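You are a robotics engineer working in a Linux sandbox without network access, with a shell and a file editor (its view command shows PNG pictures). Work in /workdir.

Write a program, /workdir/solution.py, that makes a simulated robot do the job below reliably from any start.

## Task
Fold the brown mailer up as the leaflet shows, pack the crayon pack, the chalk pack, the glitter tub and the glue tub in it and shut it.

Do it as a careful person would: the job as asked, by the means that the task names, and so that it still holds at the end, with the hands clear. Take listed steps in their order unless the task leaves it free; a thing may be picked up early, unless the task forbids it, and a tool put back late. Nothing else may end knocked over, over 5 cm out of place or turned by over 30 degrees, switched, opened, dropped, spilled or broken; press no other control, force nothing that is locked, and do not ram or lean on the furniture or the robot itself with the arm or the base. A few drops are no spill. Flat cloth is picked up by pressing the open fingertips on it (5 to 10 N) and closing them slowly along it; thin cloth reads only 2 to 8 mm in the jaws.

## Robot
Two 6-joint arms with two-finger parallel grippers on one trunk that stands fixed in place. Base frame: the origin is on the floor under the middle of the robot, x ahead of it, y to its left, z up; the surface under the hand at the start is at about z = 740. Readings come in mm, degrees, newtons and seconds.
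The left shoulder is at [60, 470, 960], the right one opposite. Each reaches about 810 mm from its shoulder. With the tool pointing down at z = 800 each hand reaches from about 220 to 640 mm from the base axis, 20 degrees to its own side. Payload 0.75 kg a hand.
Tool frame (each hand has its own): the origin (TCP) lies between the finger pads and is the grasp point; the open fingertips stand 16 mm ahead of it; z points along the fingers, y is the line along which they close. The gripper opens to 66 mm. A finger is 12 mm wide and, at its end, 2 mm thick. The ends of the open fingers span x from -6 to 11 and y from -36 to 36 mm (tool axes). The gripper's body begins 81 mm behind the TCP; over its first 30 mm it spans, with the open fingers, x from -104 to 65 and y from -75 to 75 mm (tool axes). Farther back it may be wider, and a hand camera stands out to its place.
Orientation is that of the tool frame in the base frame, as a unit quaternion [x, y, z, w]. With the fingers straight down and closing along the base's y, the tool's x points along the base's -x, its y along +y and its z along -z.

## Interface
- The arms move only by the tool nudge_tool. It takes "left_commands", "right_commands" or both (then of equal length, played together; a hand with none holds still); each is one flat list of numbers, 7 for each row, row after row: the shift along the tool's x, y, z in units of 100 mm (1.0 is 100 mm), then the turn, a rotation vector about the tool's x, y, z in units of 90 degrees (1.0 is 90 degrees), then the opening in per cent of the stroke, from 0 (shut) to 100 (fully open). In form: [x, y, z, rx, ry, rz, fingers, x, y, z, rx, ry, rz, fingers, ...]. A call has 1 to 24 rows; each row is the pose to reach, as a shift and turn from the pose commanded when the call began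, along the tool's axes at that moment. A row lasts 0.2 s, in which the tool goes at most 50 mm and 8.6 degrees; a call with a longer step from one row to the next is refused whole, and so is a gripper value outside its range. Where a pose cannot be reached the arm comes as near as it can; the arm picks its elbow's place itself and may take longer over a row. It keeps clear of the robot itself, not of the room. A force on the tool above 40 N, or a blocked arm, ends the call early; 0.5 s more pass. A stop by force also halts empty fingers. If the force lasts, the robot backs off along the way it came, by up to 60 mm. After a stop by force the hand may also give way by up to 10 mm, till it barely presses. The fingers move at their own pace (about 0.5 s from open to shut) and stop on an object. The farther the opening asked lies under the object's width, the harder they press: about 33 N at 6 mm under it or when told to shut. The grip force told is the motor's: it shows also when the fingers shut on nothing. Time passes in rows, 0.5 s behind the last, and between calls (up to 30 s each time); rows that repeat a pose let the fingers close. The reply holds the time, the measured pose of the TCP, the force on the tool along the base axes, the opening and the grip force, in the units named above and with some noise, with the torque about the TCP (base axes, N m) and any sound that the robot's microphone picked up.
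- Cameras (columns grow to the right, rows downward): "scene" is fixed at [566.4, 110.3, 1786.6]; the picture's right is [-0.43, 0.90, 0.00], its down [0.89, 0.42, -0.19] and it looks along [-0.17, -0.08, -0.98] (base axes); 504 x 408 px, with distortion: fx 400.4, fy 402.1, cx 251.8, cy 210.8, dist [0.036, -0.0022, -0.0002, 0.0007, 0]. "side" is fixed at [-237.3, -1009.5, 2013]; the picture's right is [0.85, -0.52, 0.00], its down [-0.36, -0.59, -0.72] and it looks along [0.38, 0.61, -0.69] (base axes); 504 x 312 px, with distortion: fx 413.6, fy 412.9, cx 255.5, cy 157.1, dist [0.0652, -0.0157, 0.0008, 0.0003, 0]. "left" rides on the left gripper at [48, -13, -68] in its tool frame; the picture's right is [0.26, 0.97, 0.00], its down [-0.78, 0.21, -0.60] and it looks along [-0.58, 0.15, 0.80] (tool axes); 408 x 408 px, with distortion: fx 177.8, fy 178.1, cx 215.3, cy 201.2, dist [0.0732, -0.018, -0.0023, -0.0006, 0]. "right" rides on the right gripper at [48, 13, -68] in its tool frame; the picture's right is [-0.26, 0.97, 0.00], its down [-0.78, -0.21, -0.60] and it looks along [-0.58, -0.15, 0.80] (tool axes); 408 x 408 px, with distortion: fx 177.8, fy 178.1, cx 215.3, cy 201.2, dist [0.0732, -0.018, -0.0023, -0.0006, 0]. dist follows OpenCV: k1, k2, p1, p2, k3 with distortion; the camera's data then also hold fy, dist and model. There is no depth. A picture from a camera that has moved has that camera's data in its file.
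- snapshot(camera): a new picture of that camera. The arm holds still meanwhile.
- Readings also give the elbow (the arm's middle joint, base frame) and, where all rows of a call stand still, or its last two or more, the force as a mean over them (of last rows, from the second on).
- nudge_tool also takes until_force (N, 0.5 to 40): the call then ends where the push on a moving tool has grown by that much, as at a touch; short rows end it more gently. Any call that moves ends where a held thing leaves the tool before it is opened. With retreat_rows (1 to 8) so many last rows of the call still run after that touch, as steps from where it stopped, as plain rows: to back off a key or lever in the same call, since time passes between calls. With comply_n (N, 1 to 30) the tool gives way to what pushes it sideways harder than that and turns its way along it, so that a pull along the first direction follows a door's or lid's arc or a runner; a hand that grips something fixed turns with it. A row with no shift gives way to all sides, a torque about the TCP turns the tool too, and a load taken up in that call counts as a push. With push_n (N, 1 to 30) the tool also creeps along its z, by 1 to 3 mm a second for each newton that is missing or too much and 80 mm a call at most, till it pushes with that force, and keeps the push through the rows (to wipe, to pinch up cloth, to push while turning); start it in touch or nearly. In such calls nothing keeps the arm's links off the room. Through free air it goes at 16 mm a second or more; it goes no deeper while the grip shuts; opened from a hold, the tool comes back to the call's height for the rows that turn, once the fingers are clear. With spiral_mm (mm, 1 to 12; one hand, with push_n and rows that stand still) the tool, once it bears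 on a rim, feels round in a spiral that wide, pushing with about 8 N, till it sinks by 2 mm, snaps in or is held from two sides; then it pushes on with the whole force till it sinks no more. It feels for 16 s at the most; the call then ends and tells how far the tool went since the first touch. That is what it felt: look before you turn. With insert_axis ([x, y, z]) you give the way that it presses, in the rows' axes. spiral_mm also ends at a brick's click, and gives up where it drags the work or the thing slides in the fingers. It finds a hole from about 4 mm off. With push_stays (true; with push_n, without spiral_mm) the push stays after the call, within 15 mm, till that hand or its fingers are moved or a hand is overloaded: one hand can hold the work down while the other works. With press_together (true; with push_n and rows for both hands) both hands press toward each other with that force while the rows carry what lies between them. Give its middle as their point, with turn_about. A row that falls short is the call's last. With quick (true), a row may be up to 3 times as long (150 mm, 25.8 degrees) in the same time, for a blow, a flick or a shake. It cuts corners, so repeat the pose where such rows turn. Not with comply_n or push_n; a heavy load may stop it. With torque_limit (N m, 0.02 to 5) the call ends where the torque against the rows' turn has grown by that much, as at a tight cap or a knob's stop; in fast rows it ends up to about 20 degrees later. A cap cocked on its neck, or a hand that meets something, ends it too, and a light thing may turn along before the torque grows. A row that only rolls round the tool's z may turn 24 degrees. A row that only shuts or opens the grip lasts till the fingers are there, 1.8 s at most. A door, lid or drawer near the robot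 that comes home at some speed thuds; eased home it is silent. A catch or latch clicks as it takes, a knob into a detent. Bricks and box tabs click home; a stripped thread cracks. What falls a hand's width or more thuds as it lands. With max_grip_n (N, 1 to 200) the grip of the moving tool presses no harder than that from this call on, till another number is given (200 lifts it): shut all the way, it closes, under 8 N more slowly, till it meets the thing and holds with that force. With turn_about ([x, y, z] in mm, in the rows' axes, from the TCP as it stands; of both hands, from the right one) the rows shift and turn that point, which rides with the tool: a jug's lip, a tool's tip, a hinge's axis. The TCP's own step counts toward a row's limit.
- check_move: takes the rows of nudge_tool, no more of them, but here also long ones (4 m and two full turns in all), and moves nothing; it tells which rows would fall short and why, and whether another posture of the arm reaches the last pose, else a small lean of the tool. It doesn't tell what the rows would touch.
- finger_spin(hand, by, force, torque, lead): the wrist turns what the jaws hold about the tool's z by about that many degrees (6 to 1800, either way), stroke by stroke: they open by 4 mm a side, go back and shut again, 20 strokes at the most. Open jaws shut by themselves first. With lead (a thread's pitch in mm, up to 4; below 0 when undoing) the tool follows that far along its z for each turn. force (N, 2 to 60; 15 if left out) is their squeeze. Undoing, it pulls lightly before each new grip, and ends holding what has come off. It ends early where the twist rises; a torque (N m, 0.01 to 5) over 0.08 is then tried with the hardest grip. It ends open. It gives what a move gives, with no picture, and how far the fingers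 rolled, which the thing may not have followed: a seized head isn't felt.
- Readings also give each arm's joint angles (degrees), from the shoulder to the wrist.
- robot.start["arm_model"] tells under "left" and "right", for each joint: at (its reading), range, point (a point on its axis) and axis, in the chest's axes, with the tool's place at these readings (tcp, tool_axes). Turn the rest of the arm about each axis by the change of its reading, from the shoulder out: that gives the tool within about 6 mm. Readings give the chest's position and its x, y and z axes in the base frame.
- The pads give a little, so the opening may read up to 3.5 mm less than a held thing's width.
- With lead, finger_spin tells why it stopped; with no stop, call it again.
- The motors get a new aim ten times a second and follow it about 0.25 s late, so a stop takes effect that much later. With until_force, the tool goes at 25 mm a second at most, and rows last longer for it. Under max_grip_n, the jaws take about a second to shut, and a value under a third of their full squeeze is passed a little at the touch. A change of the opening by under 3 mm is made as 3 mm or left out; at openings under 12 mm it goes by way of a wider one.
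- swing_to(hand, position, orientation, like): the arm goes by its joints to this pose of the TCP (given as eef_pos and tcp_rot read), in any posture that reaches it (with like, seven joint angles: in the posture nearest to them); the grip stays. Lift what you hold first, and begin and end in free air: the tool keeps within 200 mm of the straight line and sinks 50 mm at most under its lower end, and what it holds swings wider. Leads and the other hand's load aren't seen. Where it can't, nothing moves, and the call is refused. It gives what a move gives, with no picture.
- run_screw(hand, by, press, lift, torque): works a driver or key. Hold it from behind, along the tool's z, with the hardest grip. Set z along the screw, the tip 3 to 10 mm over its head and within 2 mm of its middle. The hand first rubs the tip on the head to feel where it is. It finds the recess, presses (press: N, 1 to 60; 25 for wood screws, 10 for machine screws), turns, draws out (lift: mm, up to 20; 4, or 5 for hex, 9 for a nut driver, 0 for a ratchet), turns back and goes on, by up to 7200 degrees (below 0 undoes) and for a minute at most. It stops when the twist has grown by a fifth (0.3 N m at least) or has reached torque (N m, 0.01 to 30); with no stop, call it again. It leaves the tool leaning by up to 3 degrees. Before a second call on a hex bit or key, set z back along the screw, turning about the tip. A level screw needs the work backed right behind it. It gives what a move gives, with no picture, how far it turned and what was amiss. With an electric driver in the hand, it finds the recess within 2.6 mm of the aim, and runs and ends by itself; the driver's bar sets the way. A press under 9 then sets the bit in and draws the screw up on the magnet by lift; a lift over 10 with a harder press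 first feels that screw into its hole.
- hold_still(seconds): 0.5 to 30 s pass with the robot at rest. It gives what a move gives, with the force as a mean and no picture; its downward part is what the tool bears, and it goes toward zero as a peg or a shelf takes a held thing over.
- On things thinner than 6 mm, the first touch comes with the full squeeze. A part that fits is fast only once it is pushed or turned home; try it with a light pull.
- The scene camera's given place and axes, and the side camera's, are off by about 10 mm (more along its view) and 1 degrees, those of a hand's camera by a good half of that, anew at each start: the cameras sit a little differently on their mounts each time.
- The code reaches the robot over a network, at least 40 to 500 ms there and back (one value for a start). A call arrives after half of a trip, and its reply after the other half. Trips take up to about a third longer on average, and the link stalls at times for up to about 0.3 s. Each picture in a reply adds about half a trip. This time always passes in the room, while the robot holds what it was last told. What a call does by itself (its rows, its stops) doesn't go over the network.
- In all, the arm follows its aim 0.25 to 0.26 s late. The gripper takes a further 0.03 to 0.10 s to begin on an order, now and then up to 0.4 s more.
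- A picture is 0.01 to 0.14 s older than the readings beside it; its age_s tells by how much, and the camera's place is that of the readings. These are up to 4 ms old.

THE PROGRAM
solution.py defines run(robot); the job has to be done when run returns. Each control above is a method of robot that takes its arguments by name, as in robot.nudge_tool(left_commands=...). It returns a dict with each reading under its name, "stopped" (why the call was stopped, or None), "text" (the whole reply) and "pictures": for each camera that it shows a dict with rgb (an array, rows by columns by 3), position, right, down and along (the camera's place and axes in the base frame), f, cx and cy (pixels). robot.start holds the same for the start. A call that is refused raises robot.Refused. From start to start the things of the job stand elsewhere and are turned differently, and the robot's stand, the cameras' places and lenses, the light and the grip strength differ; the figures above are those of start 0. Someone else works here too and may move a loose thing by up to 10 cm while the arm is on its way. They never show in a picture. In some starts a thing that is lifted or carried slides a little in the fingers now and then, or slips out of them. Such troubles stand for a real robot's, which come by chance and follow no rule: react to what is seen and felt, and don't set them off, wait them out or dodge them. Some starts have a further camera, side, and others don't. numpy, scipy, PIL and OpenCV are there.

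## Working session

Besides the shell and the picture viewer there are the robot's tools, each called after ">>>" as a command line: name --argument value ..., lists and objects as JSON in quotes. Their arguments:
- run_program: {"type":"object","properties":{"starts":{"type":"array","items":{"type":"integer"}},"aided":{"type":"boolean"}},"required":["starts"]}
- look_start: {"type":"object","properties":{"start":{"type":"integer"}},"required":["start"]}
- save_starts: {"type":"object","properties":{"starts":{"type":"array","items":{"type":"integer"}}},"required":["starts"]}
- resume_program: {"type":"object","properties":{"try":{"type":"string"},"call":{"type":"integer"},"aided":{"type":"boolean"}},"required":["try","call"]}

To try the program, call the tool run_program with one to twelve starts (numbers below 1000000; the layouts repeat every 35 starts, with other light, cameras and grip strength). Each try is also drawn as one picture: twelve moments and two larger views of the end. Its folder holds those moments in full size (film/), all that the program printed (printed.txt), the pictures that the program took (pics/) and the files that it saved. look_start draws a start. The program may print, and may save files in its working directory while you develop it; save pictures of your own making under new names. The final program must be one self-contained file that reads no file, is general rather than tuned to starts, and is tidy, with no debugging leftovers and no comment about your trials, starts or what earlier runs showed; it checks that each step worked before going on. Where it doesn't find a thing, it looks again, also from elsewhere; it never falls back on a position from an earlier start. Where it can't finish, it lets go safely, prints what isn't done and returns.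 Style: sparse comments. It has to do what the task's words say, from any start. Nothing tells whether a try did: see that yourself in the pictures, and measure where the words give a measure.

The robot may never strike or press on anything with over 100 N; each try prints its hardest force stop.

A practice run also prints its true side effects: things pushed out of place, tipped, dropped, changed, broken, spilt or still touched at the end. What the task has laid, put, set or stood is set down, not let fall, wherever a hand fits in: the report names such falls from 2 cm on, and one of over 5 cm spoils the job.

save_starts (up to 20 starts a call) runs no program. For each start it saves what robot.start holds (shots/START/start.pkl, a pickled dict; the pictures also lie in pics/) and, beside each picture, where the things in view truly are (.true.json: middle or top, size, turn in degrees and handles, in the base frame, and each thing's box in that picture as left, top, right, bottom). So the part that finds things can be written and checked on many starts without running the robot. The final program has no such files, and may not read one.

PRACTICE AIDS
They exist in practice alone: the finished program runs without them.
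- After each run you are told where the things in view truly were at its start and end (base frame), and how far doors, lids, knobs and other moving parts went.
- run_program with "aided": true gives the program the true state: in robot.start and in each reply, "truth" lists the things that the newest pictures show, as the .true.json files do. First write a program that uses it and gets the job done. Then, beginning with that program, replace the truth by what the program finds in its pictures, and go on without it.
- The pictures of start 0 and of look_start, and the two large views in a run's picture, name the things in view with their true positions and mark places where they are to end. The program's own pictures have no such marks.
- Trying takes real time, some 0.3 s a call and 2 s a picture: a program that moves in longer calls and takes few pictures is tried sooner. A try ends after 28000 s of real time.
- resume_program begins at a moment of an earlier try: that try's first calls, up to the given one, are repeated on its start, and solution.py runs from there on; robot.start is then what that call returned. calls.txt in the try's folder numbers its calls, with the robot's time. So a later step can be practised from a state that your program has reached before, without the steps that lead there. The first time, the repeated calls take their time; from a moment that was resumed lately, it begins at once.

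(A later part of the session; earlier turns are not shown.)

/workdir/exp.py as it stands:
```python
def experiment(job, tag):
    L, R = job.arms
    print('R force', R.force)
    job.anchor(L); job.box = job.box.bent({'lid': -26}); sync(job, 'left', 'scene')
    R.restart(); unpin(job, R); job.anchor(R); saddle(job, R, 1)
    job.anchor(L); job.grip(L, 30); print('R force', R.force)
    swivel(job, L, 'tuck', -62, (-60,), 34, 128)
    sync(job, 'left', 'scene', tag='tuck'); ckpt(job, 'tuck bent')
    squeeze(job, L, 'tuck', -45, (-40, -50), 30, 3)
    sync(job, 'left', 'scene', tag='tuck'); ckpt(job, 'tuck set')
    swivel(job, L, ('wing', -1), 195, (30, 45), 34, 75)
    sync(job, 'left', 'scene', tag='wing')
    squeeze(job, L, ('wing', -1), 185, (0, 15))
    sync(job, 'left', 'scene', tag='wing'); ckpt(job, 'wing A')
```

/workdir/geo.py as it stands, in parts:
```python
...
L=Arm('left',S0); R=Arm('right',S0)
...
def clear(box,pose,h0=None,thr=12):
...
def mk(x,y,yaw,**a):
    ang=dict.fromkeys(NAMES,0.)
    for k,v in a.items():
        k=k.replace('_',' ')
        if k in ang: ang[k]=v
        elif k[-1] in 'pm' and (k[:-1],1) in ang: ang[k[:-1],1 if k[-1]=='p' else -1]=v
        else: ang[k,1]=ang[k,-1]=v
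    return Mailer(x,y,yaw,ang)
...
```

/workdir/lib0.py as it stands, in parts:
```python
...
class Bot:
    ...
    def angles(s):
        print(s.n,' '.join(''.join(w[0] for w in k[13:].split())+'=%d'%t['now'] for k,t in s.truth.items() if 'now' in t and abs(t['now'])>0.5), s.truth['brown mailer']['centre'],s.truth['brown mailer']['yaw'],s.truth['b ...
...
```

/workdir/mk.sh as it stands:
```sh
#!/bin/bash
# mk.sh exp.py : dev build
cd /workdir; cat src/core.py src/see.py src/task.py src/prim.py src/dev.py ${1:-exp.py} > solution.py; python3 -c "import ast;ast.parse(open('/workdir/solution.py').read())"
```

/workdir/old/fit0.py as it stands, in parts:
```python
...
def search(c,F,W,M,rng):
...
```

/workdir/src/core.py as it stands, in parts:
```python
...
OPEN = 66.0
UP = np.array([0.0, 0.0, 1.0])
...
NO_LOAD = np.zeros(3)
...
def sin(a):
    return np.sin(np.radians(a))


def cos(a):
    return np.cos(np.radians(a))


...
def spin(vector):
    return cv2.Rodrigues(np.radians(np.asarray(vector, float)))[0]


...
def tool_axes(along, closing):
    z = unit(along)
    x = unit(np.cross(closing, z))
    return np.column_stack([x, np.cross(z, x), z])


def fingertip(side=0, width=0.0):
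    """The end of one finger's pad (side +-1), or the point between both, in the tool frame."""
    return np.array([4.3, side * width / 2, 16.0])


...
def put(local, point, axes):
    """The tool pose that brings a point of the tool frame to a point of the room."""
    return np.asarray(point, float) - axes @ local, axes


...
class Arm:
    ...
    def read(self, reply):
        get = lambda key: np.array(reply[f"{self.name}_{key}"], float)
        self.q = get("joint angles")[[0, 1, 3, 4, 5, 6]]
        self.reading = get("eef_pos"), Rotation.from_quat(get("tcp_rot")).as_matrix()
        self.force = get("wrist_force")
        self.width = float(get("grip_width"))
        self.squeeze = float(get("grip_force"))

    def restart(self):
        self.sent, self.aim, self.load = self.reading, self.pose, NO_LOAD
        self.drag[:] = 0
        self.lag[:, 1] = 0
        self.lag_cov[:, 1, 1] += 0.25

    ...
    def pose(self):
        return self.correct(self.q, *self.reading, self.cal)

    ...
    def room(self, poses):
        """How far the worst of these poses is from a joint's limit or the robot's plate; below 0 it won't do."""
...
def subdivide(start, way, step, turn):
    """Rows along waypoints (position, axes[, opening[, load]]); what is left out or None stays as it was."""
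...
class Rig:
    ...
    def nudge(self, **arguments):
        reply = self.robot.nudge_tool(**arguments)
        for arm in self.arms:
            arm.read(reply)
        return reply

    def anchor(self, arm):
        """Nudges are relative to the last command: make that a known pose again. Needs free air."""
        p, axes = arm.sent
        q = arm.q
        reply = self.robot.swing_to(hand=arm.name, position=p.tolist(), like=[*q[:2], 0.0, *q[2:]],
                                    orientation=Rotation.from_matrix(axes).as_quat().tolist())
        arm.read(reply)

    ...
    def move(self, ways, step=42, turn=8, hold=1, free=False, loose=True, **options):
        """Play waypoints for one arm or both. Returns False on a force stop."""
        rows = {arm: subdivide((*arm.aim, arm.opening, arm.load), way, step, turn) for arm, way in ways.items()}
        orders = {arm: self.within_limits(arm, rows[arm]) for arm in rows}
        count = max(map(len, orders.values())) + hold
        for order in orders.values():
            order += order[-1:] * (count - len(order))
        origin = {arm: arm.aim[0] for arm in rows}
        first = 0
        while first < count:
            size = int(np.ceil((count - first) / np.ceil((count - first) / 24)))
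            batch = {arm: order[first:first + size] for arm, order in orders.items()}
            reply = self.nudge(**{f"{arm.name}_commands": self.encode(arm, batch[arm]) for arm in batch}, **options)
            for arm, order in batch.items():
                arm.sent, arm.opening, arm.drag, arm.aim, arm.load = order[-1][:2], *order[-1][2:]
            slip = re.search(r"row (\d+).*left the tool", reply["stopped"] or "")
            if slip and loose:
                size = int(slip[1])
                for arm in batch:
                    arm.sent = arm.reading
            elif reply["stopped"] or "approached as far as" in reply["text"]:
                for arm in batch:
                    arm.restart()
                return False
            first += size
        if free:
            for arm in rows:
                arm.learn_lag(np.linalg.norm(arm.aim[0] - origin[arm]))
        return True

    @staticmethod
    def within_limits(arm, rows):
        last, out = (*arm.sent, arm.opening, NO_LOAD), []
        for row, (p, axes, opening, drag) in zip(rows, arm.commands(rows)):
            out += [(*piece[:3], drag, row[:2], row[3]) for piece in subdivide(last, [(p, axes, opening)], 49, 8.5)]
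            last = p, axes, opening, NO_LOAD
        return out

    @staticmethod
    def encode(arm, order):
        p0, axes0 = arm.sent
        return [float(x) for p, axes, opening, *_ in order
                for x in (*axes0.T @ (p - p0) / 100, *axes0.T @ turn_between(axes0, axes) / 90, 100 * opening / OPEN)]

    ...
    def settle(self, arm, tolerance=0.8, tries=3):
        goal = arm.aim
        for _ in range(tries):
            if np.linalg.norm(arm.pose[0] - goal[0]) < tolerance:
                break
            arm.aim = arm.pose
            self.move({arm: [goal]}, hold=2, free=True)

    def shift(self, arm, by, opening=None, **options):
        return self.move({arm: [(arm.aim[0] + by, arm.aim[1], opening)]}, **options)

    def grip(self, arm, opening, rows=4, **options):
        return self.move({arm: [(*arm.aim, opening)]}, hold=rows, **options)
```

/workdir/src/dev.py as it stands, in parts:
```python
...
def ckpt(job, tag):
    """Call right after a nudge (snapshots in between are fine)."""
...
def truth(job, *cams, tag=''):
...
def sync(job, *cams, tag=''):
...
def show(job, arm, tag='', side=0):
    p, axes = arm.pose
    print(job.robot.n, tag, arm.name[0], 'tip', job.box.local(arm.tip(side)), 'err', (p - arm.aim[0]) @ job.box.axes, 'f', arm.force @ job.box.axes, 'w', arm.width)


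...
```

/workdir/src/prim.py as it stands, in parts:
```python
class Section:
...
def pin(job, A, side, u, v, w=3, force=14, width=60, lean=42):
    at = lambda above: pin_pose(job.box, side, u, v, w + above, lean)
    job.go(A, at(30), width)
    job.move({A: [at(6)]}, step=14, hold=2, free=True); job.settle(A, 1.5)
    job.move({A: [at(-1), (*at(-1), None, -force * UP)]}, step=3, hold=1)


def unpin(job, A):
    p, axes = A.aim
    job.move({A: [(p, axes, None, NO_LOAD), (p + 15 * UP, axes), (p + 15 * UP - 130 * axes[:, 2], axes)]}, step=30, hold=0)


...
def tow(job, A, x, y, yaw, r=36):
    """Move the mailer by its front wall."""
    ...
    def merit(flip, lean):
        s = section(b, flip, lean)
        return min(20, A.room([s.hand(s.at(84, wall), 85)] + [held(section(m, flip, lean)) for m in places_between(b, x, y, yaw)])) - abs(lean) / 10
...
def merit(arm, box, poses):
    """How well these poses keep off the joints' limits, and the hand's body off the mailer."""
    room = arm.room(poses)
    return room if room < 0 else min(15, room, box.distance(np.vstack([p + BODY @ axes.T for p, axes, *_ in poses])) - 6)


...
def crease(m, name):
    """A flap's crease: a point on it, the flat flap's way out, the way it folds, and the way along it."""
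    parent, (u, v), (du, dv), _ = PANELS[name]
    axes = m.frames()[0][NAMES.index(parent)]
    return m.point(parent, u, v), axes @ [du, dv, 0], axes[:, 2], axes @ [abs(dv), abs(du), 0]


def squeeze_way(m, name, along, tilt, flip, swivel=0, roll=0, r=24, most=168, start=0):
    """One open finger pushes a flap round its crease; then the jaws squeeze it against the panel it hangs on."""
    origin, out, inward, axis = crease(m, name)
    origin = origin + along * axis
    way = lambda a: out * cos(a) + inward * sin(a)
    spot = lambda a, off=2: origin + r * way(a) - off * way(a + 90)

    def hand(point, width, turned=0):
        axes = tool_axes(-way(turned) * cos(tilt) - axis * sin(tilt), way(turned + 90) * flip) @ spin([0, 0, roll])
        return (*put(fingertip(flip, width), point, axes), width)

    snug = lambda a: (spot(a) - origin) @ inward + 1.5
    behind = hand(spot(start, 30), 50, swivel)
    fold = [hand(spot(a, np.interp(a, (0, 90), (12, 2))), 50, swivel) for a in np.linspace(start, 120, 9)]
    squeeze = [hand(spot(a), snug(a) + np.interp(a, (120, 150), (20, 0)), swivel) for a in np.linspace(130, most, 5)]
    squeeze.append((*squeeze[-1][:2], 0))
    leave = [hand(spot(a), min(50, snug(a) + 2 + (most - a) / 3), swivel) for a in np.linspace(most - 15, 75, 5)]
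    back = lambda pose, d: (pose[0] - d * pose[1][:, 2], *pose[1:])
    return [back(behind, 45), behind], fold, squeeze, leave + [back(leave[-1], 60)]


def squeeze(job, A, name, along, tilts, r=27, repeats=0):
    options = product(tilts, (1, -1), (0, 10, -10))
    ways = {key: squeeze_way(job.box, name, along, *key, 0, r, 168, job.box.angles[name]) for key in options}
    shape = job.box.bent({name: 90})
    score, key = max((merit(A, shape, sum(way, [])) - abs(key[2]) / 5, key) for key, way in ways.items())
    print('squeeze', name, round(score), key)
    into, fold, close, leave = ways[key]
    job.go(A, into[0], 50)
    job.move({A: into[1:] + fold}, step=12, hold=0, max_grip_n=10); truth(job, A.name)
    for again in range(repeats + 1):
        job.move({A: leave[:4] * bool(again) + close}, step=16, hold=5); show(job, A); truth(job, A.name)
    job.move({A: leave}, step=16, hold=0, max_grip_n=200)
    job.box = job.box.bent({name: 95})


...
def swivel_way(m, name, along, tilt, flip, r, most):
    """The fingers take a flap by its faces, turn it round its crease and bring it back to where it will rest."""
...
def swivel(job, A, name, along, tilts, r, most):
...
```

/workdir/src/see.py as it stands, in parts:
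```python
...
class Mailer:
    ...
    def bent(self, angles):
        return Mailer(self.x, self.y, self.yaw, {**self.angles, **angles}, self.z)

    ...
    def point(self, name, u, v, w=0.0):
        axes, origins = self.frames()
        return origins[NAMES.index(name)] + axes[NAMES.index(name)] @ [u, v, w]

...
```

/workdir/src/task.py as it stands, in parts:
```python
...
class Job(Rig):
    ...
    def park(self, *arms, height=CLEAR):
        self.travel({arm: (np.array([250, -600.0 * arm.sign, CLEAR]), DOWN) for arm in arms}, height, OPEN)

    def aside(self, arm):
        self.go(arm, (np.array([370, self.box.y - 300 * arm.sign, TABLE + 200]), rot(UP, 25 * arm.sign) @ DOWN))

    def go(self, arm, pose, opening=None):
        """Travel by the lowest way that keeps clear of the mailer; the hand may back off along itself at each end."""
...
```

>>> resume_program --try "076_start27" --call 441 --aided true

```text
start 27: the program ran to its end; ended at 933 s after 55 calls; force stops 0; side effects: kit box front is still touched; kit box right roll is still touched; picture: runs/078_start27/film.png
truly, at the start (base frame, mm): brown mailer middle [369.0, 146.0, 741.0], turned -89.0 degrees; crayon pack middle [561.0, -310.0, 753.0], turned -171.0 degrees; brown mailer inside top [373.0, 146.0, 743.0], turned -89.0 degrees; chalk pack middle [481.0, -317.0, 753.0], turned -176.0 degrees; glitter tub middle [551.0, -210.0, 756.0], turned -174.0 degrees; glue tub middle [472.0, -218.0, 756.0], turned -174.0 degrees; brown mailer right outer wall middle [371.0, 11.0, 741.0], turned to 0.0 degrees (shut 90.0, open 0.0); brown mailer right wall top middle [372.0, -23.0, 741.0], turned to 0.0 degrees (shut 90.0, open 0.0); brown mailer right front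 ear middle [280.0, 17.0, 741.0], turned to -0.0 degrees (shut 90.0, open 0.0); brown mailer right inner wall middle [373.0, -58.0, 741.0], turned to 0.0 degrees (shut 90.0, open 0.0); brown mailer right back ear middle [463.0, 21.0, 741.0], turned to 0.0 degrees (shut 90.0, open 0.0); brown mailer front wall middle [276.0, 145.0, 741.0], turned to 0.0 degrees (shut 90.0, open 0.0); brown mailer back wall middle [462.0, 148.0, 741.0], turned to -0.0 degrees (shut 90.0, open 0.0); brown mailer right lid wing middle [556.0, 34.0, 741.0], turned to 0.0 degrees (shut 90.0, open 0.0); brown mailer lid middle [553.0, 150.0, 741.0], turned to -0.0 degrees (shut 90.0, open 0.0); brown mailer left outer wall middle [366.0, 281.0, 741.0], turned to 0.0 degrees (shut 90.0, open 0.0)
truly, at the end (base frame, mm): brown mailer middle [399.0, 141.0, 741.0], turned -87.0 degrees; crayon pack middle [561.0, -310.0, 753.0], turned -171.0 degrees; brown mailer inside top [403.0, 141.0, 743.0], turned -87.0 degrees; chalk pack middle [481.0, -317.0, 753.0], turned -176.0 degrees; glitter tub middle [551.0, -210.0, 756.0], turned -174.0 degrees; glue tub middle [472.0, -218.0, 756.0], turned -174.0 degrees; brown mailer right wall top middle [405.0, 41.0, 804.0], turned to 94.8 degrees (shut 90.0, open 0.0); brown mailer right front ear middle [371.0, 39.0, 772.0], turned to 89.5 degrees (shut 90.0, open 0.0); brown mailer right inner wall middle [405.0, 45.0, 773.0], turned to 84.5 degrees (shut 90.0, open 0.0); brown mailer right outer wall middle [405.0, 38.0, 773.0], turned to 89.6 degrees (shut 90.0, open 0.0); brown mailer left lid wing middle [457.0, 235.0, 870.0], turned to 94.0 degrees (shut 90.0, open 0.0); brown mailer front wall middle [338.0, 138.0, 773.0], turned to 89.9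 degrees (shut 90.0, open 0.0); brown mailer back wall middle [461.0, 144.0, 773.0], turned to 90.3 degrees (shut 90.0, open 0.0); brown mailer right lid wing middle [489.0, 30.0, 861.0], turned to 0.6 degrees (shut 90.0, open 0.0); brown mailer left wall top middle [394.0, 241.0, 805.0], turned to 89.4 degrees (shut 90.0, open 0.0); brown mailer lid middle [483.0, 146.0, 860.0], turned to -22.3 degrees (shut 90.0, open 0.0)
truly, parts that move: brown mailer right outer wall turns from 90 (shut) to 0 (open) degrees: 0 at the start, 0 to 90.1 on the way, 89.6 at the end; brown mailer right wall top turns from 90 (shut) to 0 (open) degrees: 0 at the start, 0 to 94.8 on the way, 94.8 at the end; brown mailer right front ear turns from 90 (shut) to 0 (open) degrees: -0 at the start, -0 to 89.7 on the way, 89.5 at the end; brown mailer right inner wall turns from 90 (shut) to 0 (open) degrees: 0 at the start, 0 to 85.3 on the way, 84.5 at the end; brown mailer right back ear turns from 90 (shut) to 0 (open) degrees: 0 at the start, 0 to 89.7 on the way, 89.6 at the end; brown mailer front wall turns from 90 (shut) to 0 (open) degrees: 0 at the start, 0 to 90.2 on the way, 89.9 at the end; brown mailer back wall turns from 90 (shut) to 0 (open) degrees: -0 at the start, -0 to 91.2 on the way, 90.3 at the end; brown mailer right lid wing turns from 90 (shut) to 0 (open) degrees: 0 at the start, 0 to 0.6 on the way, 0.6 at the end
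resumed A seated gap 0.7
R force [-0.4 -0.4  0. ]
444  row=90 rwt=94 rfe=90 riw=85 fw=89 bw=89 low=90 liw=90 lwt=90 | [402.0, 141.0, 741.0] -88.0 0
449 saddle (27, 45) r tip [ 64.5 -25.6  67. ] err [-0.5 -0.3  2.6] f [ 1.2  1.1 20.7] w 66.1
R force [-0.5 -0.1 21.9]
swivel tuck 12 (-60, 1)
458  row=90 rwt=94 rfe=90 riw=85 rbe=90 fw=89 l=-27 lwt=90 tf=128 | [402.0, 140.0, 742.0] -88.0 0
461 tuck row=90 rwt=94 rfe=90 riw=85 rbe=90 fw=89 bw=89 rlw=1 tf=68 | [402.0, 140.0, 741.0] -88.0 0
CKPT tuck bent call 462 t 857
squeeze tuck 15 (-50, 1, 0)
465  row=90 rwt=94 rfe=90 riw=85 fw=89 bw=91 rlw=1 l=-13 tf=68 | [402.0, 140.0, 741.0] -88.0 0
466  l tip [-48.7 106.6 148.6] err [-3.8  5.8  1.5] f [-2.2 -6.   1.4] w 0.0
467  row=90 rwt=94 rfe=90 riw=85 fw=89 bw=91 rlw=1 l=-17 tf=67 | [402.0, 140.0, 741.0] -88.0 0
468  l tip [-48.3 104.8 146.3] err [-3.4  4.  -0.8] f [0.  5.2 1.4] w 0.0
469  row=90 rwt=94 rfe=90 riw=85 fw=89 bw=91 rlw=1 l=-16 tf=67 | [402.0, 140.0, 741.0] -88.0 0
470  l tip [-48.  105.5 149. ] err [-3.   4.6  1.9] f [-0.9  0.1  2.6] w 0.0
471  row=90 rwt=94 rfe=90 riw=85 fw=89 bw=91 rlw=1 l=-16 tf=67 | [402.0, 140.0, 741.0] -88.0 0
472  l tip [-49.  104.1 148.5] err [-4.1  3.4  1.4] f [ -3.2 -11.9   2.2] w 0.0
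473  row=90 rwt=94 rfe=90 riw=85 fw=89 bw=91 rlw=1 l=-15 tf=67 | [402.0, 140.0, 741.0] -88.0 0
476 tuck row=90 rwt=94 rfe=90 riw=85 fw=89 bw=91 rlw=1 l=-18 tf=67 | [402.0, 140.0, 741.0] -88.0 0
CKPT tuck set call 477 t 892
swivel ('wing', -1) 15 (45, -1)
483  row=90 rwt=95 rfe=90 riw=84 rbe=90 fw=90 l=-18 lwt=90 llw=74 tf=67 | [399.0, 141.0, 741.0] -87.0 0
486 wing row=90 rwt=95 rfe=90 riw=84 rbe=90 fw=90 bw=91 rlw=1 l=-18 llw=37 | [399.0, 141.0, 741.0] -87.0 0
squeeze ('wing', -1) 15 (15, 1, 0)
490  row=90 rwt=95 rfe=90 riw=84 fw=90 l=-21 low=90 liw=90 lwt=89 llw=104 | [399.0, 141.0, 742.0] -87.0 0
491  l tip [-71.1  81.1 124. ] err [-5.1  4.3  1.1] f [-3.3 -6.4  4.3] w 5.6
492  row=90 rwt=95 rfe=90 riw=84 fw=90 l=-19 liw=90 lwt=89 llw=172 tf=67 | [399.0, 141.0, 741.0] -87.0 0
495 wing row=90 rwt=95 rfe=90 riw=84 fw=90 bw=90 rlw=1 l=-22 lwt=89 llw=94 | [399.0, 141.0, 741.0] -87.0 0
CKPT wing A call 496 t 933
```

```bash
cd /workdir
python - <<'EOF'
s=open('src/core.py').read()
old=s[s.index("            slip = re.search"):s.index("            first += size")]
new='''            slip = re.search(r"row (\\d+).*left the tool", reply["stopped"] or "")
            if reply["stopped"]:
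                self.renew([arm for arm in self.arms if arm not in batch])
            if slip and loose:
                size = int(slip[1])
                for arm in batch:
                    arm.sent = arm.reading
            elif reply["stopped"] or "approached as far as" in reply["text"]:
                for arm in batch:
                    arm.restart()
                return False
'''
s=s.replace(old,new)
s=s.replace('''    @staticmethod
    def within_limits''','''    def renew(self, arms):
        """A stop drops both hands' commands to where they are: give those that stood still theirs again."""
        for arm in arms:
            wanted, arm.sent = arm.sent, arm.reading
            self.nudge(**{f"{arm.name}_commands": self.encode(arm, subdivide((*arm.sent, arm.opening, NO_LOAD), [wanted], 20, 8))})
            arm.sent = wanted

    @staticmethod
    def within_limits''')
open('src/core.py','w').write(s)
s=open('src/prim.py').read()
a=s.index("def squeeze_way"); b=s.index("def squeeze(job")
s=s[:a]+'''def squeeze_way(m, name, along, tilt, flip, swivel, r, lead=0):
    """One open finger pushes a flap round its crease; then the jaws squeeze it against the panel it hangs on."""
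    origin, out, inward, axis = crease(m, name)
    origin, start, wide = origin + along * axis, m.angles[name], min(OPEN, r + 23)
    way = lambda a: out * cos(a) + inward * sin(a)
    spot = lambda a, off=2: origin + r * way(a) - off * way(a + 90)
    axes = tool_axes(-way(swivel) * cos(tilt) - axis * sin(tilt), way(swivel + 90) * flip)
    hand = lambda point, width: (*put(fingertip(flip, width), point, axes), width)
    snug = lambda a: (spot(a) - origin) @ inward + 1.5
    ahead = lambda a: inward * lead * np.interp(a, (start + 8, start + 22, 110, 120), (0, 1, 1, 0.5))
    behind = hand(spot(start, 30), wide)
    fold = [hand(spot(a, np.interp(a - start, (0, 30), (12, 2))) + ahead(a), wide) for a in np.linspace(start, 120, 9)]
    close = [hand(spot(a), snug(a) + np.interp(a, (120, 150), (20, 0))) for a in np.linspace(130, 168, 5)]
    leave = [hand(spot(a), min(wide, snug(a) + 2 + (168 - a) / 3)) for a in np.linspace(153, 75, 5)]
    back = lambda pose, d: (pose[0] - d * axes[:, 2], *pose[1:])
    return [back(behind, 45), behind], fold, close + [(*close[-1][:2], 0)], leave + [back(leave[-1], 60)]


'''+s[b:]
s=s.replace("def squeeze(job, A, name, along, tilts, r=27, repeats=0):","def squeeze(job, A, name, along, tilts, r=27, repeats=0, lead=0):").replace("*key, 0, r, 168, job.box.angles[name])","*key, r, lead)").replace("    job.go(A, into[0], 50)\n    job.move({A: into[1:] + fold}, step=12","    job.go(A, into[0], into[0][2])\n    job.move({A: into[1:] + fold}, step=12")
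open('src/prim.py','w').write(s)
s=open('exp.py').read()
s=s.replace("swivel(job, L, 'tuck', -62, (-60,), 34, 128)","swivel(job, L, 'tuck', -64, (-70,), 40, 142)").replace("(-40, -50), 30, 3)","(-40, -50), 43, 3, 10)")
s=s.replace("    print('R force', R.force)\n    job.anchor","    job.anchor").replace("    job.anchor(L); job.grip(L, 30); print('R force', R.force)\n","")
open('exp.py','w').write(s)
EOF
./mk.sh; cat > t.py <<'EOF'
exec(open('geo.py').read())
b=mk(402,141,-88,front=89,back=89,lid=-27,tuck=10,outer=90,top=90,inner=90,front_ear=90,back_ear=90)
for t in (-60,-70,-80):
  for al in (-64,-72):
    W=swivel_way(b,'tuck',al,t,1,40,142)
    print(t,al,round(L.room(sum(W,[]))),clear(b.bent({'tuck':142}),W[1][-1],h0=0,thr=15))
EOF
python t.py
```

```text
-60 -64 26 f+/tuck 0, f-/tuck 0
-60 -72 26 f+/tuck 0, f-/tuck 0
-70 -64 27 rail/wing- 14, f+/tuck 0, f+/wing- 0, f-/tuck 0
-70 -72 27 f+/tuck 0, f+/wing- 0, f-/tuck 0
-80 -64 27 rail/wing- 13, f+/tuck 0, f+/wing- 0, f-/tuck 0
-80 -72 27 f+/tuck 0, f+/wing- 0, f-/tuck 0
```

>>> resume_program --try "076_start27" --call 441 --aided true

```text
start 27: the program ran to its end; ended at 935 s after 53 calls; force stops 0; side effects: kit box front is still touched; kit box right roll is still touched; picture: runs/079_start27/film.png
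truly, at the start (base frame, mm): brown mailer middle [369.0, 146.0, 741.0], turned -89.0 degrees; crayon pack middle [561.0, -310.0, 753.0], turned -171.0 degrees; brown mailer inside top [373.0, 146.0, 743.0], turned -89.0 degrees; chalk pack middle [481.0, -317.0, 753.0], turned -176.0 degrees; glitter tub middle [551.0, -210.0, 756.0], turned -174.0 degrees; glue tub middle [472.0, -218.0, 756.0], turned -174.0 degrees; brown mailer right outer wall middle [371.0, 11.0, 741.0], turned to 0.0 degrees (shut 90.0, open 0.0); brown mailer right wall top middle [372.0, -23.0, 741.0], turned to 0.0 degrees (shut 90.0, open 0.0); brown mailer right front ear middle [280.0, 17.0, 741.0], turned to -0.0 degrees (shut 90.0, open 0.0); brown mailer right inner wall middle [373.0, -58.0, 741.0], turned to 0.0 degrees (shut 90.0, open 0.0); brown mailer right back ear middle [463.0, 21.0, 741.0], turned to 0.0 degrees (shut 90.0, open 0.0); brown mailer front wall middle [276.0, 145.0, 741.0], turned to 0.0 degrees (shut 90.0, open 0.0); brown mailer back wall middle [462.0, 148.0, 741.0], turned to -0.0 degrees (shut 90.0, open 0.0); brown mailer right lid wing middle [556.0, 34.0, 741.0], turned to 0.0 degrees (shut 90.0, open 0.0); brown mailer lid middle [553.0, 150.0, 741.0], turned to -0.0 degrees (shut 90.0, open 0.0); brown mailer left outer wall middle [366.0, 281.0, 741.0], turned to 0.0 degrees (shut 90.0, open 0.0)
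truly, at the end (base frame, mm): brown mailer middle [401.0, 140.0, 741.0], turned -88.0 degrees; crayon pack middle [561.0, -310.0, 753.0], turned -171.0 degrees; brown mailer inside top [405.0, 140.0, 743.0], turned -88.0 degrees; chalk pack middle [481.0, -317.0, 753.0], turned -176.0 degrees; glitter tub middle [551.0, -210.0, 756.0], turned -174.0 degrees; glue tub middle [472.0, -218.0, 756.0], turned -174.0 degrees; brown mailer right wall top middle [405.0, 40.0, 804.0], turned to 94.8 degrees (shut 90.0, open 0.0); brown mailer right front ear middle [371.0, 39.0, 772.0], turned to 89.5 degrees (shut 90.0, open 0.0); brown mailer right inner wall middle [405.0, 44.0, 773.0], turned to 84.9 degrees (shut 90.0, open 0.0); brown mailer right outer wall middle [405.0, 37.0, 773.0], turned to 89.6 degrees (shut 90.0, open 0.0); brown mailer front wall middle [339.0, 138.0, 773.0], turned to 89.5 degrees (shut 90.0, open 0.0); brown mailer left lid wing middle [468.0, 233.0, 869.0], turned to 95.2 degrees (shut 90.0, open 0.0); brown mailer back wall middle [463.0, 142.0, 773.0], turned to 89.9 degrees (shut 90.0, open 0.0); brown mailer right lid wing middle [496.0, 28.0, 858.0], turned to 0.6 degrees (shut 90.0, open 0.0); brown mailer left wall top middle [397.0, 240.0, 805.0], turned to 89.5 degrees (shut 90.0, open 0.0); brown mailer lid middle [491.0, 144.0, 857.0], turned to -28.3 degrees (shut 90.0, open 0.0)
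truly, parts that move: brown mailer right outer wall turns from 90 (shut) to 0 (open) degrees: 0 at the start, 0 to 90 on the way, 89.6 at the end; brown mailer right wall top turns from 90 (shut) to 0 (open) degrees: 0 at the start, 0 to 94.8 on the way, 94.8 at the end; brown mailer right front ear turns from 90 (shut) to 0 (open) degrees: -0 at the start, -0 to 89.6 on the way, 89.5 at the end; brown mailer right inner wall turns from 90 (shut) to 0 (open) degrees: 0 at the start, 0 to 85.3 on the way, 84.9 at the end; brown mailer right back ear turns from 90 (shut) to 0 (open) degrees: 0 at the start, 0 to 89.6 on the way, 89.6 at the end; brown mailer front wall turns from 90 (shut) to 0 (open) degrees: 0 at the start, 0 to 90.1 on the way, 89.5 at the end; brown mailer back wall turns from 90 (shut) to 0 (open) degrees: -0 at the start, -0 to 90.4 on the way, 89.9 at the end; brown mailer right lid wing turns from 90 (shut) to 0 (open) degrees: 0 at the start, 0 to 0.6 on the way, 0.6 at the end
resumed A seated gap 0.7
444  row=90 rwt=94 rfe=90 riw=85 fw=89 bw=89 low=90 liw=90 lwt=90 | [402.0, 141.0, 741.0] -88.0 0
449 saddle (27, 45) r tip [ 64.6 -25.5  66.9] err [-0.4 -0.1  2.6] f [-1.1  1.2 21.8] w 65.9
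swivel tuck 9 (-70, 1)
456  row=90 rwt=95 rfe=90 riw=85 rbe=90 fw=89 l=-26 lwt=90 tf=141 | [402.0, 140.0, 742.0] -88.0 0
459 tuck row=90 rwt=95 rfe=90 riw=85 rbe=90 fw=89 bw=89 rlw=1 tf=75 | [402.0, 140.0, 741.0] -88.0 0
CKPT tuck bent call 460 t 854
squeeze tuck 15 (-40, 1, 0)
463  row=90 rwt=95 rfe=90 riw=85 fw=89 bw=90 rlw=1 l=-23 tf=116 | [402.0, 140.0, 741.0] -88.0 0
464  l tip [-42.6  96.3 138.6] err [2.3 2.6 2.1] f [ -3.4 -11.5   3.3] w 7.6
465  row=90 rwt=95 rfe=90 riw=85 fw=89 bw=90 rlw=1 l=-26 tf=172 | [402.0, 140.0, 741.0] -88.0 0
466  l tip [-43.   96.4 137.7] err [1.9 2.7 1.3] f [ -4.3 -12.1   3.5] w 7.9
467  row=90 rwt=95 rfe=90 riw=85 fw=89 bw=90 rlw=1 l=-26 tf=172 | [402.0, 140.0, 741.0] -88.0 0
468  l tip [-42.9  96.2 136.9] err [2.1 2.6 0.5] f [-2.3 -3.7  3.9] w 7.9
469  row=90 rwt=95 rfe=90 riw=85 fw=89 bw=90 rlw=1 l=-26 tf=172 | [402.0, 140.0, 741.0] -88.0 0
470  l tip [-43.7  95.9 137.9] err [1.3 2.3 1.5] f [-1.4 -3.2  4.4] w 7.6
471  row=90 rwt=95 rfe=90 riw=85 fw=89 bw=90 rlw=1 l=-25 tf=172 | [402.0, 140.0, 741.0] -88.0 0
474 tuck row=90 rwt=95 rfe=90 riw=85 fw=89 bw=90 rlw=1 l=-28 tf=104 | [402.0, 140.0, 741.0] -88.0 0
CKPT tuck set call 475 t 894
swivel ('wing', -1) 15 (45, -1)
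481  row=90 rwt=95 rfe=90 riw=85 rbe=90 fw=90 l=-29 lwt=90 llw=74 tf=104 | [400.0, 141.0, 742.0] -87.0 0
484 wing row=90 rwt=95 rfe=90 riw=85 rbe=90 fw=90 bw=90 rlw=1 l=-28 llw=37 | [400.0, 141.0, 741.0] -87.0 0
squeeze ('wing', -1) 15 (15, 1, 0)
488  row=90 rwt=95 rfe=90 riw=85 fw=90 l=-27 low=90 lwt=90 llw=96 tf=104 | [401.0, 140.0, 742.0] -88.0 0
489  l tip [-73.1  93.5 119.2] err [-7.1  6.2 -0.1] f [-2.7 -2.4  3.7] w 4.9
490  row=90 rwt=95 rfe=90 riw=85 fw=90 l=-28 liw=90 lwt=90 llw=172 tf=104 | [401.0, 140.0, 741.0] -88.0 0
493 wing row=90 rwt=95 rfe=90 riw=85 fw=90 bw=90 rlw=1 l=-28 lwt=90 llw=95 | [401.0, 140.0, 741.0] -88.0 0
CKPT wing A call 494 t 934
```

```bash
cd /workdir
cp exp.py old/exp_079.py
cat >> src/prim.py <<'EOF'


def ledge(job, A, force=14):
    """Hold the mailer down by the top edge of its front wall."""
    m = job.box
    def at(w, slope, swivel):
        axes = tool_axes((m.v * sin(swivel) - m.u * cos(swivel)) * cos(slope) - UP * sin(slope), m.u * sin(swivel) + m.v * cos(swivel))
        return put(np.array([12.3, 0, 1]), m(42, -61.5, w), axes if axes[2, 0] < 0 else axes @ spin([0, 0, 180]))
    key = max(product((21, 27), (45, 55, 65)), key=lambda key: min(14, A.room([at(w, *key) for w in (64, 95)])))
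    job.go(A, at(95, *key), 0)
    job.move({A: [at(70, *key)]}, step=14, hold=2, free=True); job.settle(A, 1.5)
    job.move({A: [at(64, *key), (*at(64, *key), None, -force * UP)]}, step=3, hold=1); show(job, A, 'ledge %s' % (key,))


def shut_way(m, angles, flip, r=92):
    def hand(a, off=6):
        tip = m.bent({"lid": a}).point("lid", -66, 124.6 + r, -off)
        axes = tool_axes(m.u * cos(32) - UP * sin(32), m.v * flip)
        return put(fingertip(), tip, axes)
    return [hand(angles[0], 45)] + [hand(a, np.interp(a, (-20, 60, 90), (22, 9, 5))) for a in angles]
EOF
cat > exp.py <<'EOF'
def experiment(job, tag):
    L, R = job.arms
    job.anchor(L)
    steps = ['wing A', 'wing B', 'back']
    todo = lambda name: steps.index(tag) < steps.index(name)
    if todo('wing B'):
        unpin(job, R); job.anchor(R); job.park(R, height=0)
        tow(job, L, 400, 215, 85); sync(job, 'left', 'scene', tag='turned')
        job.aside(L); pin(job, R, -1, 95, -20, 65, 16, lean=62)
        swivel(job, L, ('wing', 1), 195, (30, 45), 34, 75)
        sync(job, 'left', 'scene', tag='wing')
        squeeze(job, L, ('wing', 1), 185, (0, 15, 30))
        unpin(job, R); job.anchor(R); job.park(R, height=0)
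        sync(job, 'left', 'scene', tag='wing'); ckpt(job, 'wing B')
    if todo('back'):
        tow(job, L, 390, 200, -88); job.aside(L); sync(job, 'left', 'scene', tag='turned'); ckpt(job, 'back')
    ledge(job, R)
    angles = np.r_[np.linspace(job.box.angles['lid'], 42, 8), np.linspace(48, 90, 8)]
    way = max((shut_way(job.box, angles, f) for f in (1, -1)), key=lambda w: merit(L, job.box.bent({'lid': 90}), w))
    print(L.room(way))
    job.go(L, way[0], 0)
    job.move({L: way[1:9]}, step=15); truth(job, 'right', 'scene')
    unpin(job, R)
    for part in (way[9:12], way[12:15], way[15:]):
        job.move({L: part}, step=8); truth(job, 'right', 'scene'); show(job, L)
    ckpt(job, 'down')
    job.move({L: [(*L.aim, None, -10 * UP)]}); truth(job, 'right', 'scene'); show(job, L)
    job.move({L: [(*L.aim, None, NO_LOAD)]})
    for up in (6, 10, 30, 60):
        job.shift(L, up * UP); truth(job, 'right', 'scene')
EOF
./mk.sh
```

```text
(no output)
```

>>> resume_program --try "079_start27" --call 494 --aided true

```text
start 27: the program ran to its end; ended at 1113 s after 94 calls; force stops 0; side effects: none; picture: runs/080_start27/film.png
truly, at the start (base frame, mm): brown mailer middle [369.0, 146.0, 741.0], turned -89.0 degrees; crayon pack middle [561.0, -310.0, 753.0], turned -171.0 degrees; brown mailer inside top [373.0, 146.0, 743.0], turned -89.0 degrees; chalk pack middle [481.0, -317.0, 753.0], turned -176.0 degrees; glitter tub middle [551.0, -210.0, 756.0], turned -174.0 degrees; glue tub middle [472.0, -218.0, 756.0], turned -174.0 degrees; brown mailer right outer wall middle [371.0, 11.0, 741.0], turned to 0.0 degrees (shut 90.0, open 0.0); brown mailer right wall top middle [372.0, -23.0, 741.0], turned to 0.0 degrees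 (shut 90.0, open 0.0); brown mailer right front ear middle [280.0, 17.0, 741.0], turned to -0.0 degrees (shut 90.0, open 0.0); brown mailer right inner wall middle [373.0, -58.0, 741.0], turned to 0.0 degrees (shut 90.0, open 0.0); brown mailer right back ear middle [463.0, 21.0, 741.0], turned to 0.0 degrees (shut 90.0, open 0.0); brown mailer front wall middle [276.0, 145.0, 741.0], turned to 0.0 degrees (shut 90.0, open 0.0); brown mailer back wall middle [462.0, 148.0, 741.0], turned to -0.0 degrees (shut 90.0, open 0.0); brown mailer right lid wing middle [556.0, 34.0, 741.0], turned to 0.0 degrees (shut 90.0, open 0.0); brown mailer lid middle [553.0, 150.0, 741.0], turned to -0.0 degrees (shut 90.0, open 0.0); brown mailer left outer wall middle [366.0, 281.0, 741.0], turned to 0.0 degrees (shut 90.0, open 0.0)
truly, at the end (base frame, mm): brown mailer middle [327.0, 174.0, 742.0], turned -59.0 degrees; crayon pack middle [561.0, -310.0, 753.0], turned -171.0 degrees; chalk pack middle [481.0, -317.0, 753.0], turned -176.0 degrees; glitter tub middle [551.0, -210.0, 756.0], turned -174.0 degrees; glue tub middle [472.0, -218.0, 756.0], turned -174.0 degrees; brown mailer left lid wing middle [309.0, 267.0, 863.0], turned to 94.9 degrees (shut 90.0, open 0.0); brown mailer tuck flap middle [347.0, 185.0, 914.0], turned to 103.3 degrees (shut 90.0, open 0.0); brown mailer lid middle [374.0, 202.0, 864.0], turned to 4.5 degrees (shut 90.0, open 0.0); brown mailer front wall middle [275.0, 143.0, 773.0], turned to 90.8 degrees (shut 90.0, open 0.0); brown mailer left wall top middle [276.0, 260.0, 804.0], turned to 94.0 degrees (shut 90.0, open 0.0); brown mailer right wall top middle [378.0, 88.0, 804.0], turned to 94.8 degrees (shut 90.0, open 0.0); brown mailer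 left inner wall middle [278.0, 257.0, 773.0], turned to 85.4 degrees (shut 90.0, open 0.0); brown mailer back wall middle [380.0, 205.0, 773.0], turned to 91.0 degrees (shut 90.0, open 0.0); brown mailer right inner wall middle [377.0, 91.0, 773.0], turned to 85.0 degrees (shut 90.0, open 0.0); brown mailer left outer wall middle [275.0, 263.0, 773.0], turned to 89.6 degrees (shut 90.0, open 0.0); brown mailer right outer wall middle [380.0, 85.0, 773.0], turned to 89.6 degrees (shut 90.0, open 0.0)
truly, parts that move: brown mailer right outer wall turns from 90 (shut) to 0 (open) degrees: 0 at the start, 0 to 90 on the way, 89.6 at the end; brown mailer right wall top turns from 90 (shut) to 0 (open) degrees: 0 at the start, 0 to 95.2 on the way, 94.8 at the end; brown mailer right front ear turns from 90 (shut) to 0 (open) degrees: -0 at the start, -0 to 89.6 on the way, 89.5 at the end; brown mailer right inner wall turns from 90 (shut) to 0 (open) degrees: 0 at the start, 0 to 85.3 on the way, 85 at the end; brown mailer right back ear turns from 90 (shut) to 0 (open) degrees: 0 at the start, 0 to 0 on the way, 0 at the end; brown mailer front wall turns from 90 (shut) to 0 (open) degrees: 0 at the start, 0 to 91.2 on the way, 90.8 at the end; brown mailer back wall turns from 90 (shut) to 0 (open) degrees: -0 at the start, -0 to 91.2 on the way, 91 at the end; brown mailer right lid wing turns from 90 (shut) to 0 (open) degrees: 0 at the start, -0.8 to 72.9 on the way, 32.6 at the end
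resumed wing A gap 0.7
tow 20.0 1 0
510 turned row=90 rwt=94 rfe=90 riw=85 fw=90 bw=90 l=-28 low=90 liw=90 lwt=90 | [399.0, 212.0, 741.0] 84.0 0
swivel ('wing', 1) 15 (45, -1)
524  rwt=94 fw=90 rlw=73 l=-27 low=90 liw=85 lwt=95 lfe=90 llw=95 tf=104 | [399.0, 209.0, 742.0] 84.0 0
527 wing rwt=94 fw=90 bw=89 rlw=36 l=-27 low=90 liw=85 lwt=95 lfe=90 llw=95 | [399.0, 209.0, 742.0] 84.0 0
squeeze ('wing', 1) 15 (30, -1, 0)
530  row=90 rwt=94 fw=90 rlw=36 l=-2 low=90 liw=85 lwt=95 llw=95 tf=104 | [399.0, 209.0, 742.0] 84.0 0
531  l tip [ 66.2  87.4 122.7] err [ 0.2 -0.6  3.3] f [-0.5 -2.8 -2.8] w 0.0
532  rwt=94 fw=90 bw=91 rlw=36 l=-13 low=90 liw=85 lwt=95 llw=95 tf=104 | [399.0, 209.0, 742.0] 84.0 0
538 wing row=90 rwt=94 rfe=90 riw=85 fw=90 bw=91 rlw=36 l=-12 llw=95 tf=104 | [398.0, 207.0, 742.0] 84.0 0
CKPT wing B call 539 t 1040
tow 20.0 1 0
549 turned rwt=94 fw=90 bw=91 rlw=36 l=-14 low=90 liw=85 lwt=94 llw=95 tf=104 | [385.0, 199.0, 741.0] -88.0 0
CKPT back call 550 t 1068
557 ledge (27, 45) r tip [ 30.5 -51.   64.9] err [ 0.5 -1.4  0.7] f [-2.5  1.1 15.4] w 0.0
15.71292811661408
561  row=90 rwt=95 riw=85 fw=91 rlw=33 l=29 liw=85 lwt=94 llw=95 tf=104 | [385.0, 199.0, 746.0] -88.0 4
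565  rwt=95 riw=85 fw=91 bw=91 l=5 low=90 liw=85 lwt=94 llw=95 tf=103 | [340.0, 182.0, 742.0] -66.0 0
565  l tip [-68.1 -13.5 118.3] err [-2.2  1.5  0.8] f [-1.1  1.2  4.3] w 0.0
568  rwt=95 riw=85 fw=91 bw=91 l=5 low=90 liw=85 lwt=94 llw=95 tf=103 | [332.0, 178.0, 742.0] -62.0 0
568  l tip [-68.  -26.8  89.7] err [-1.9  1.2  0.6] f [-0.6  1.7  4.4] w 0.0
571  row=90 rwt=95 riw=85 fw=91 bw=91 l=5 low=90 liw=85 lwt=94 llw=95 tf=103 | [329.0, 175.0, 742.0] -60.0 0
571  l tip [-68.  -30.8  69.4] err [-1.9  0.4  0.9] f [0.1 1.2 3.7] w 0.0
CKPT down call 572 t 1104
575  row=90 rwt=95 riw=85 fw=91 bw=91 l=4 low=90 liw=85 lwt=94 llw=95 tf=103 | [328.0, 174.0, 742.0] -59.0 0
575  l tip [-70.5 -35.2  61.8] err [-4.2 -3.8 -6.5] f [-0.4  1.8  2.2] w 0.0
579  row=90 rwt=95 riw=85 fw=91 bw=91 l=4 low=90 liw=85 lwt=94 llw=95 tf=103 | [327.0, 174.0, 742.0] -59.0 0
582  row=90 rwt=95 riw=85 fw=91 bw=91 l=4 low=90 liw=85 lwt=94 llw=95 tf=103 | [327.0, 174.0, 742.0] -59.0 0
585  row=90 rwt=95 riw=85 fw=91 bw=91 l=4 low=90 liw=85 lwt=94 llw=95 tf=103 | [327.0, 174.0, 742.0] -59.0 0
588  row=90 rwt=95 riw=85 fw=91 bw=91 l=4 low=90 liw=85 lwt=94 llw=95 tf=103 | [327.0, 174.0, 742.0] -59.0 0
```

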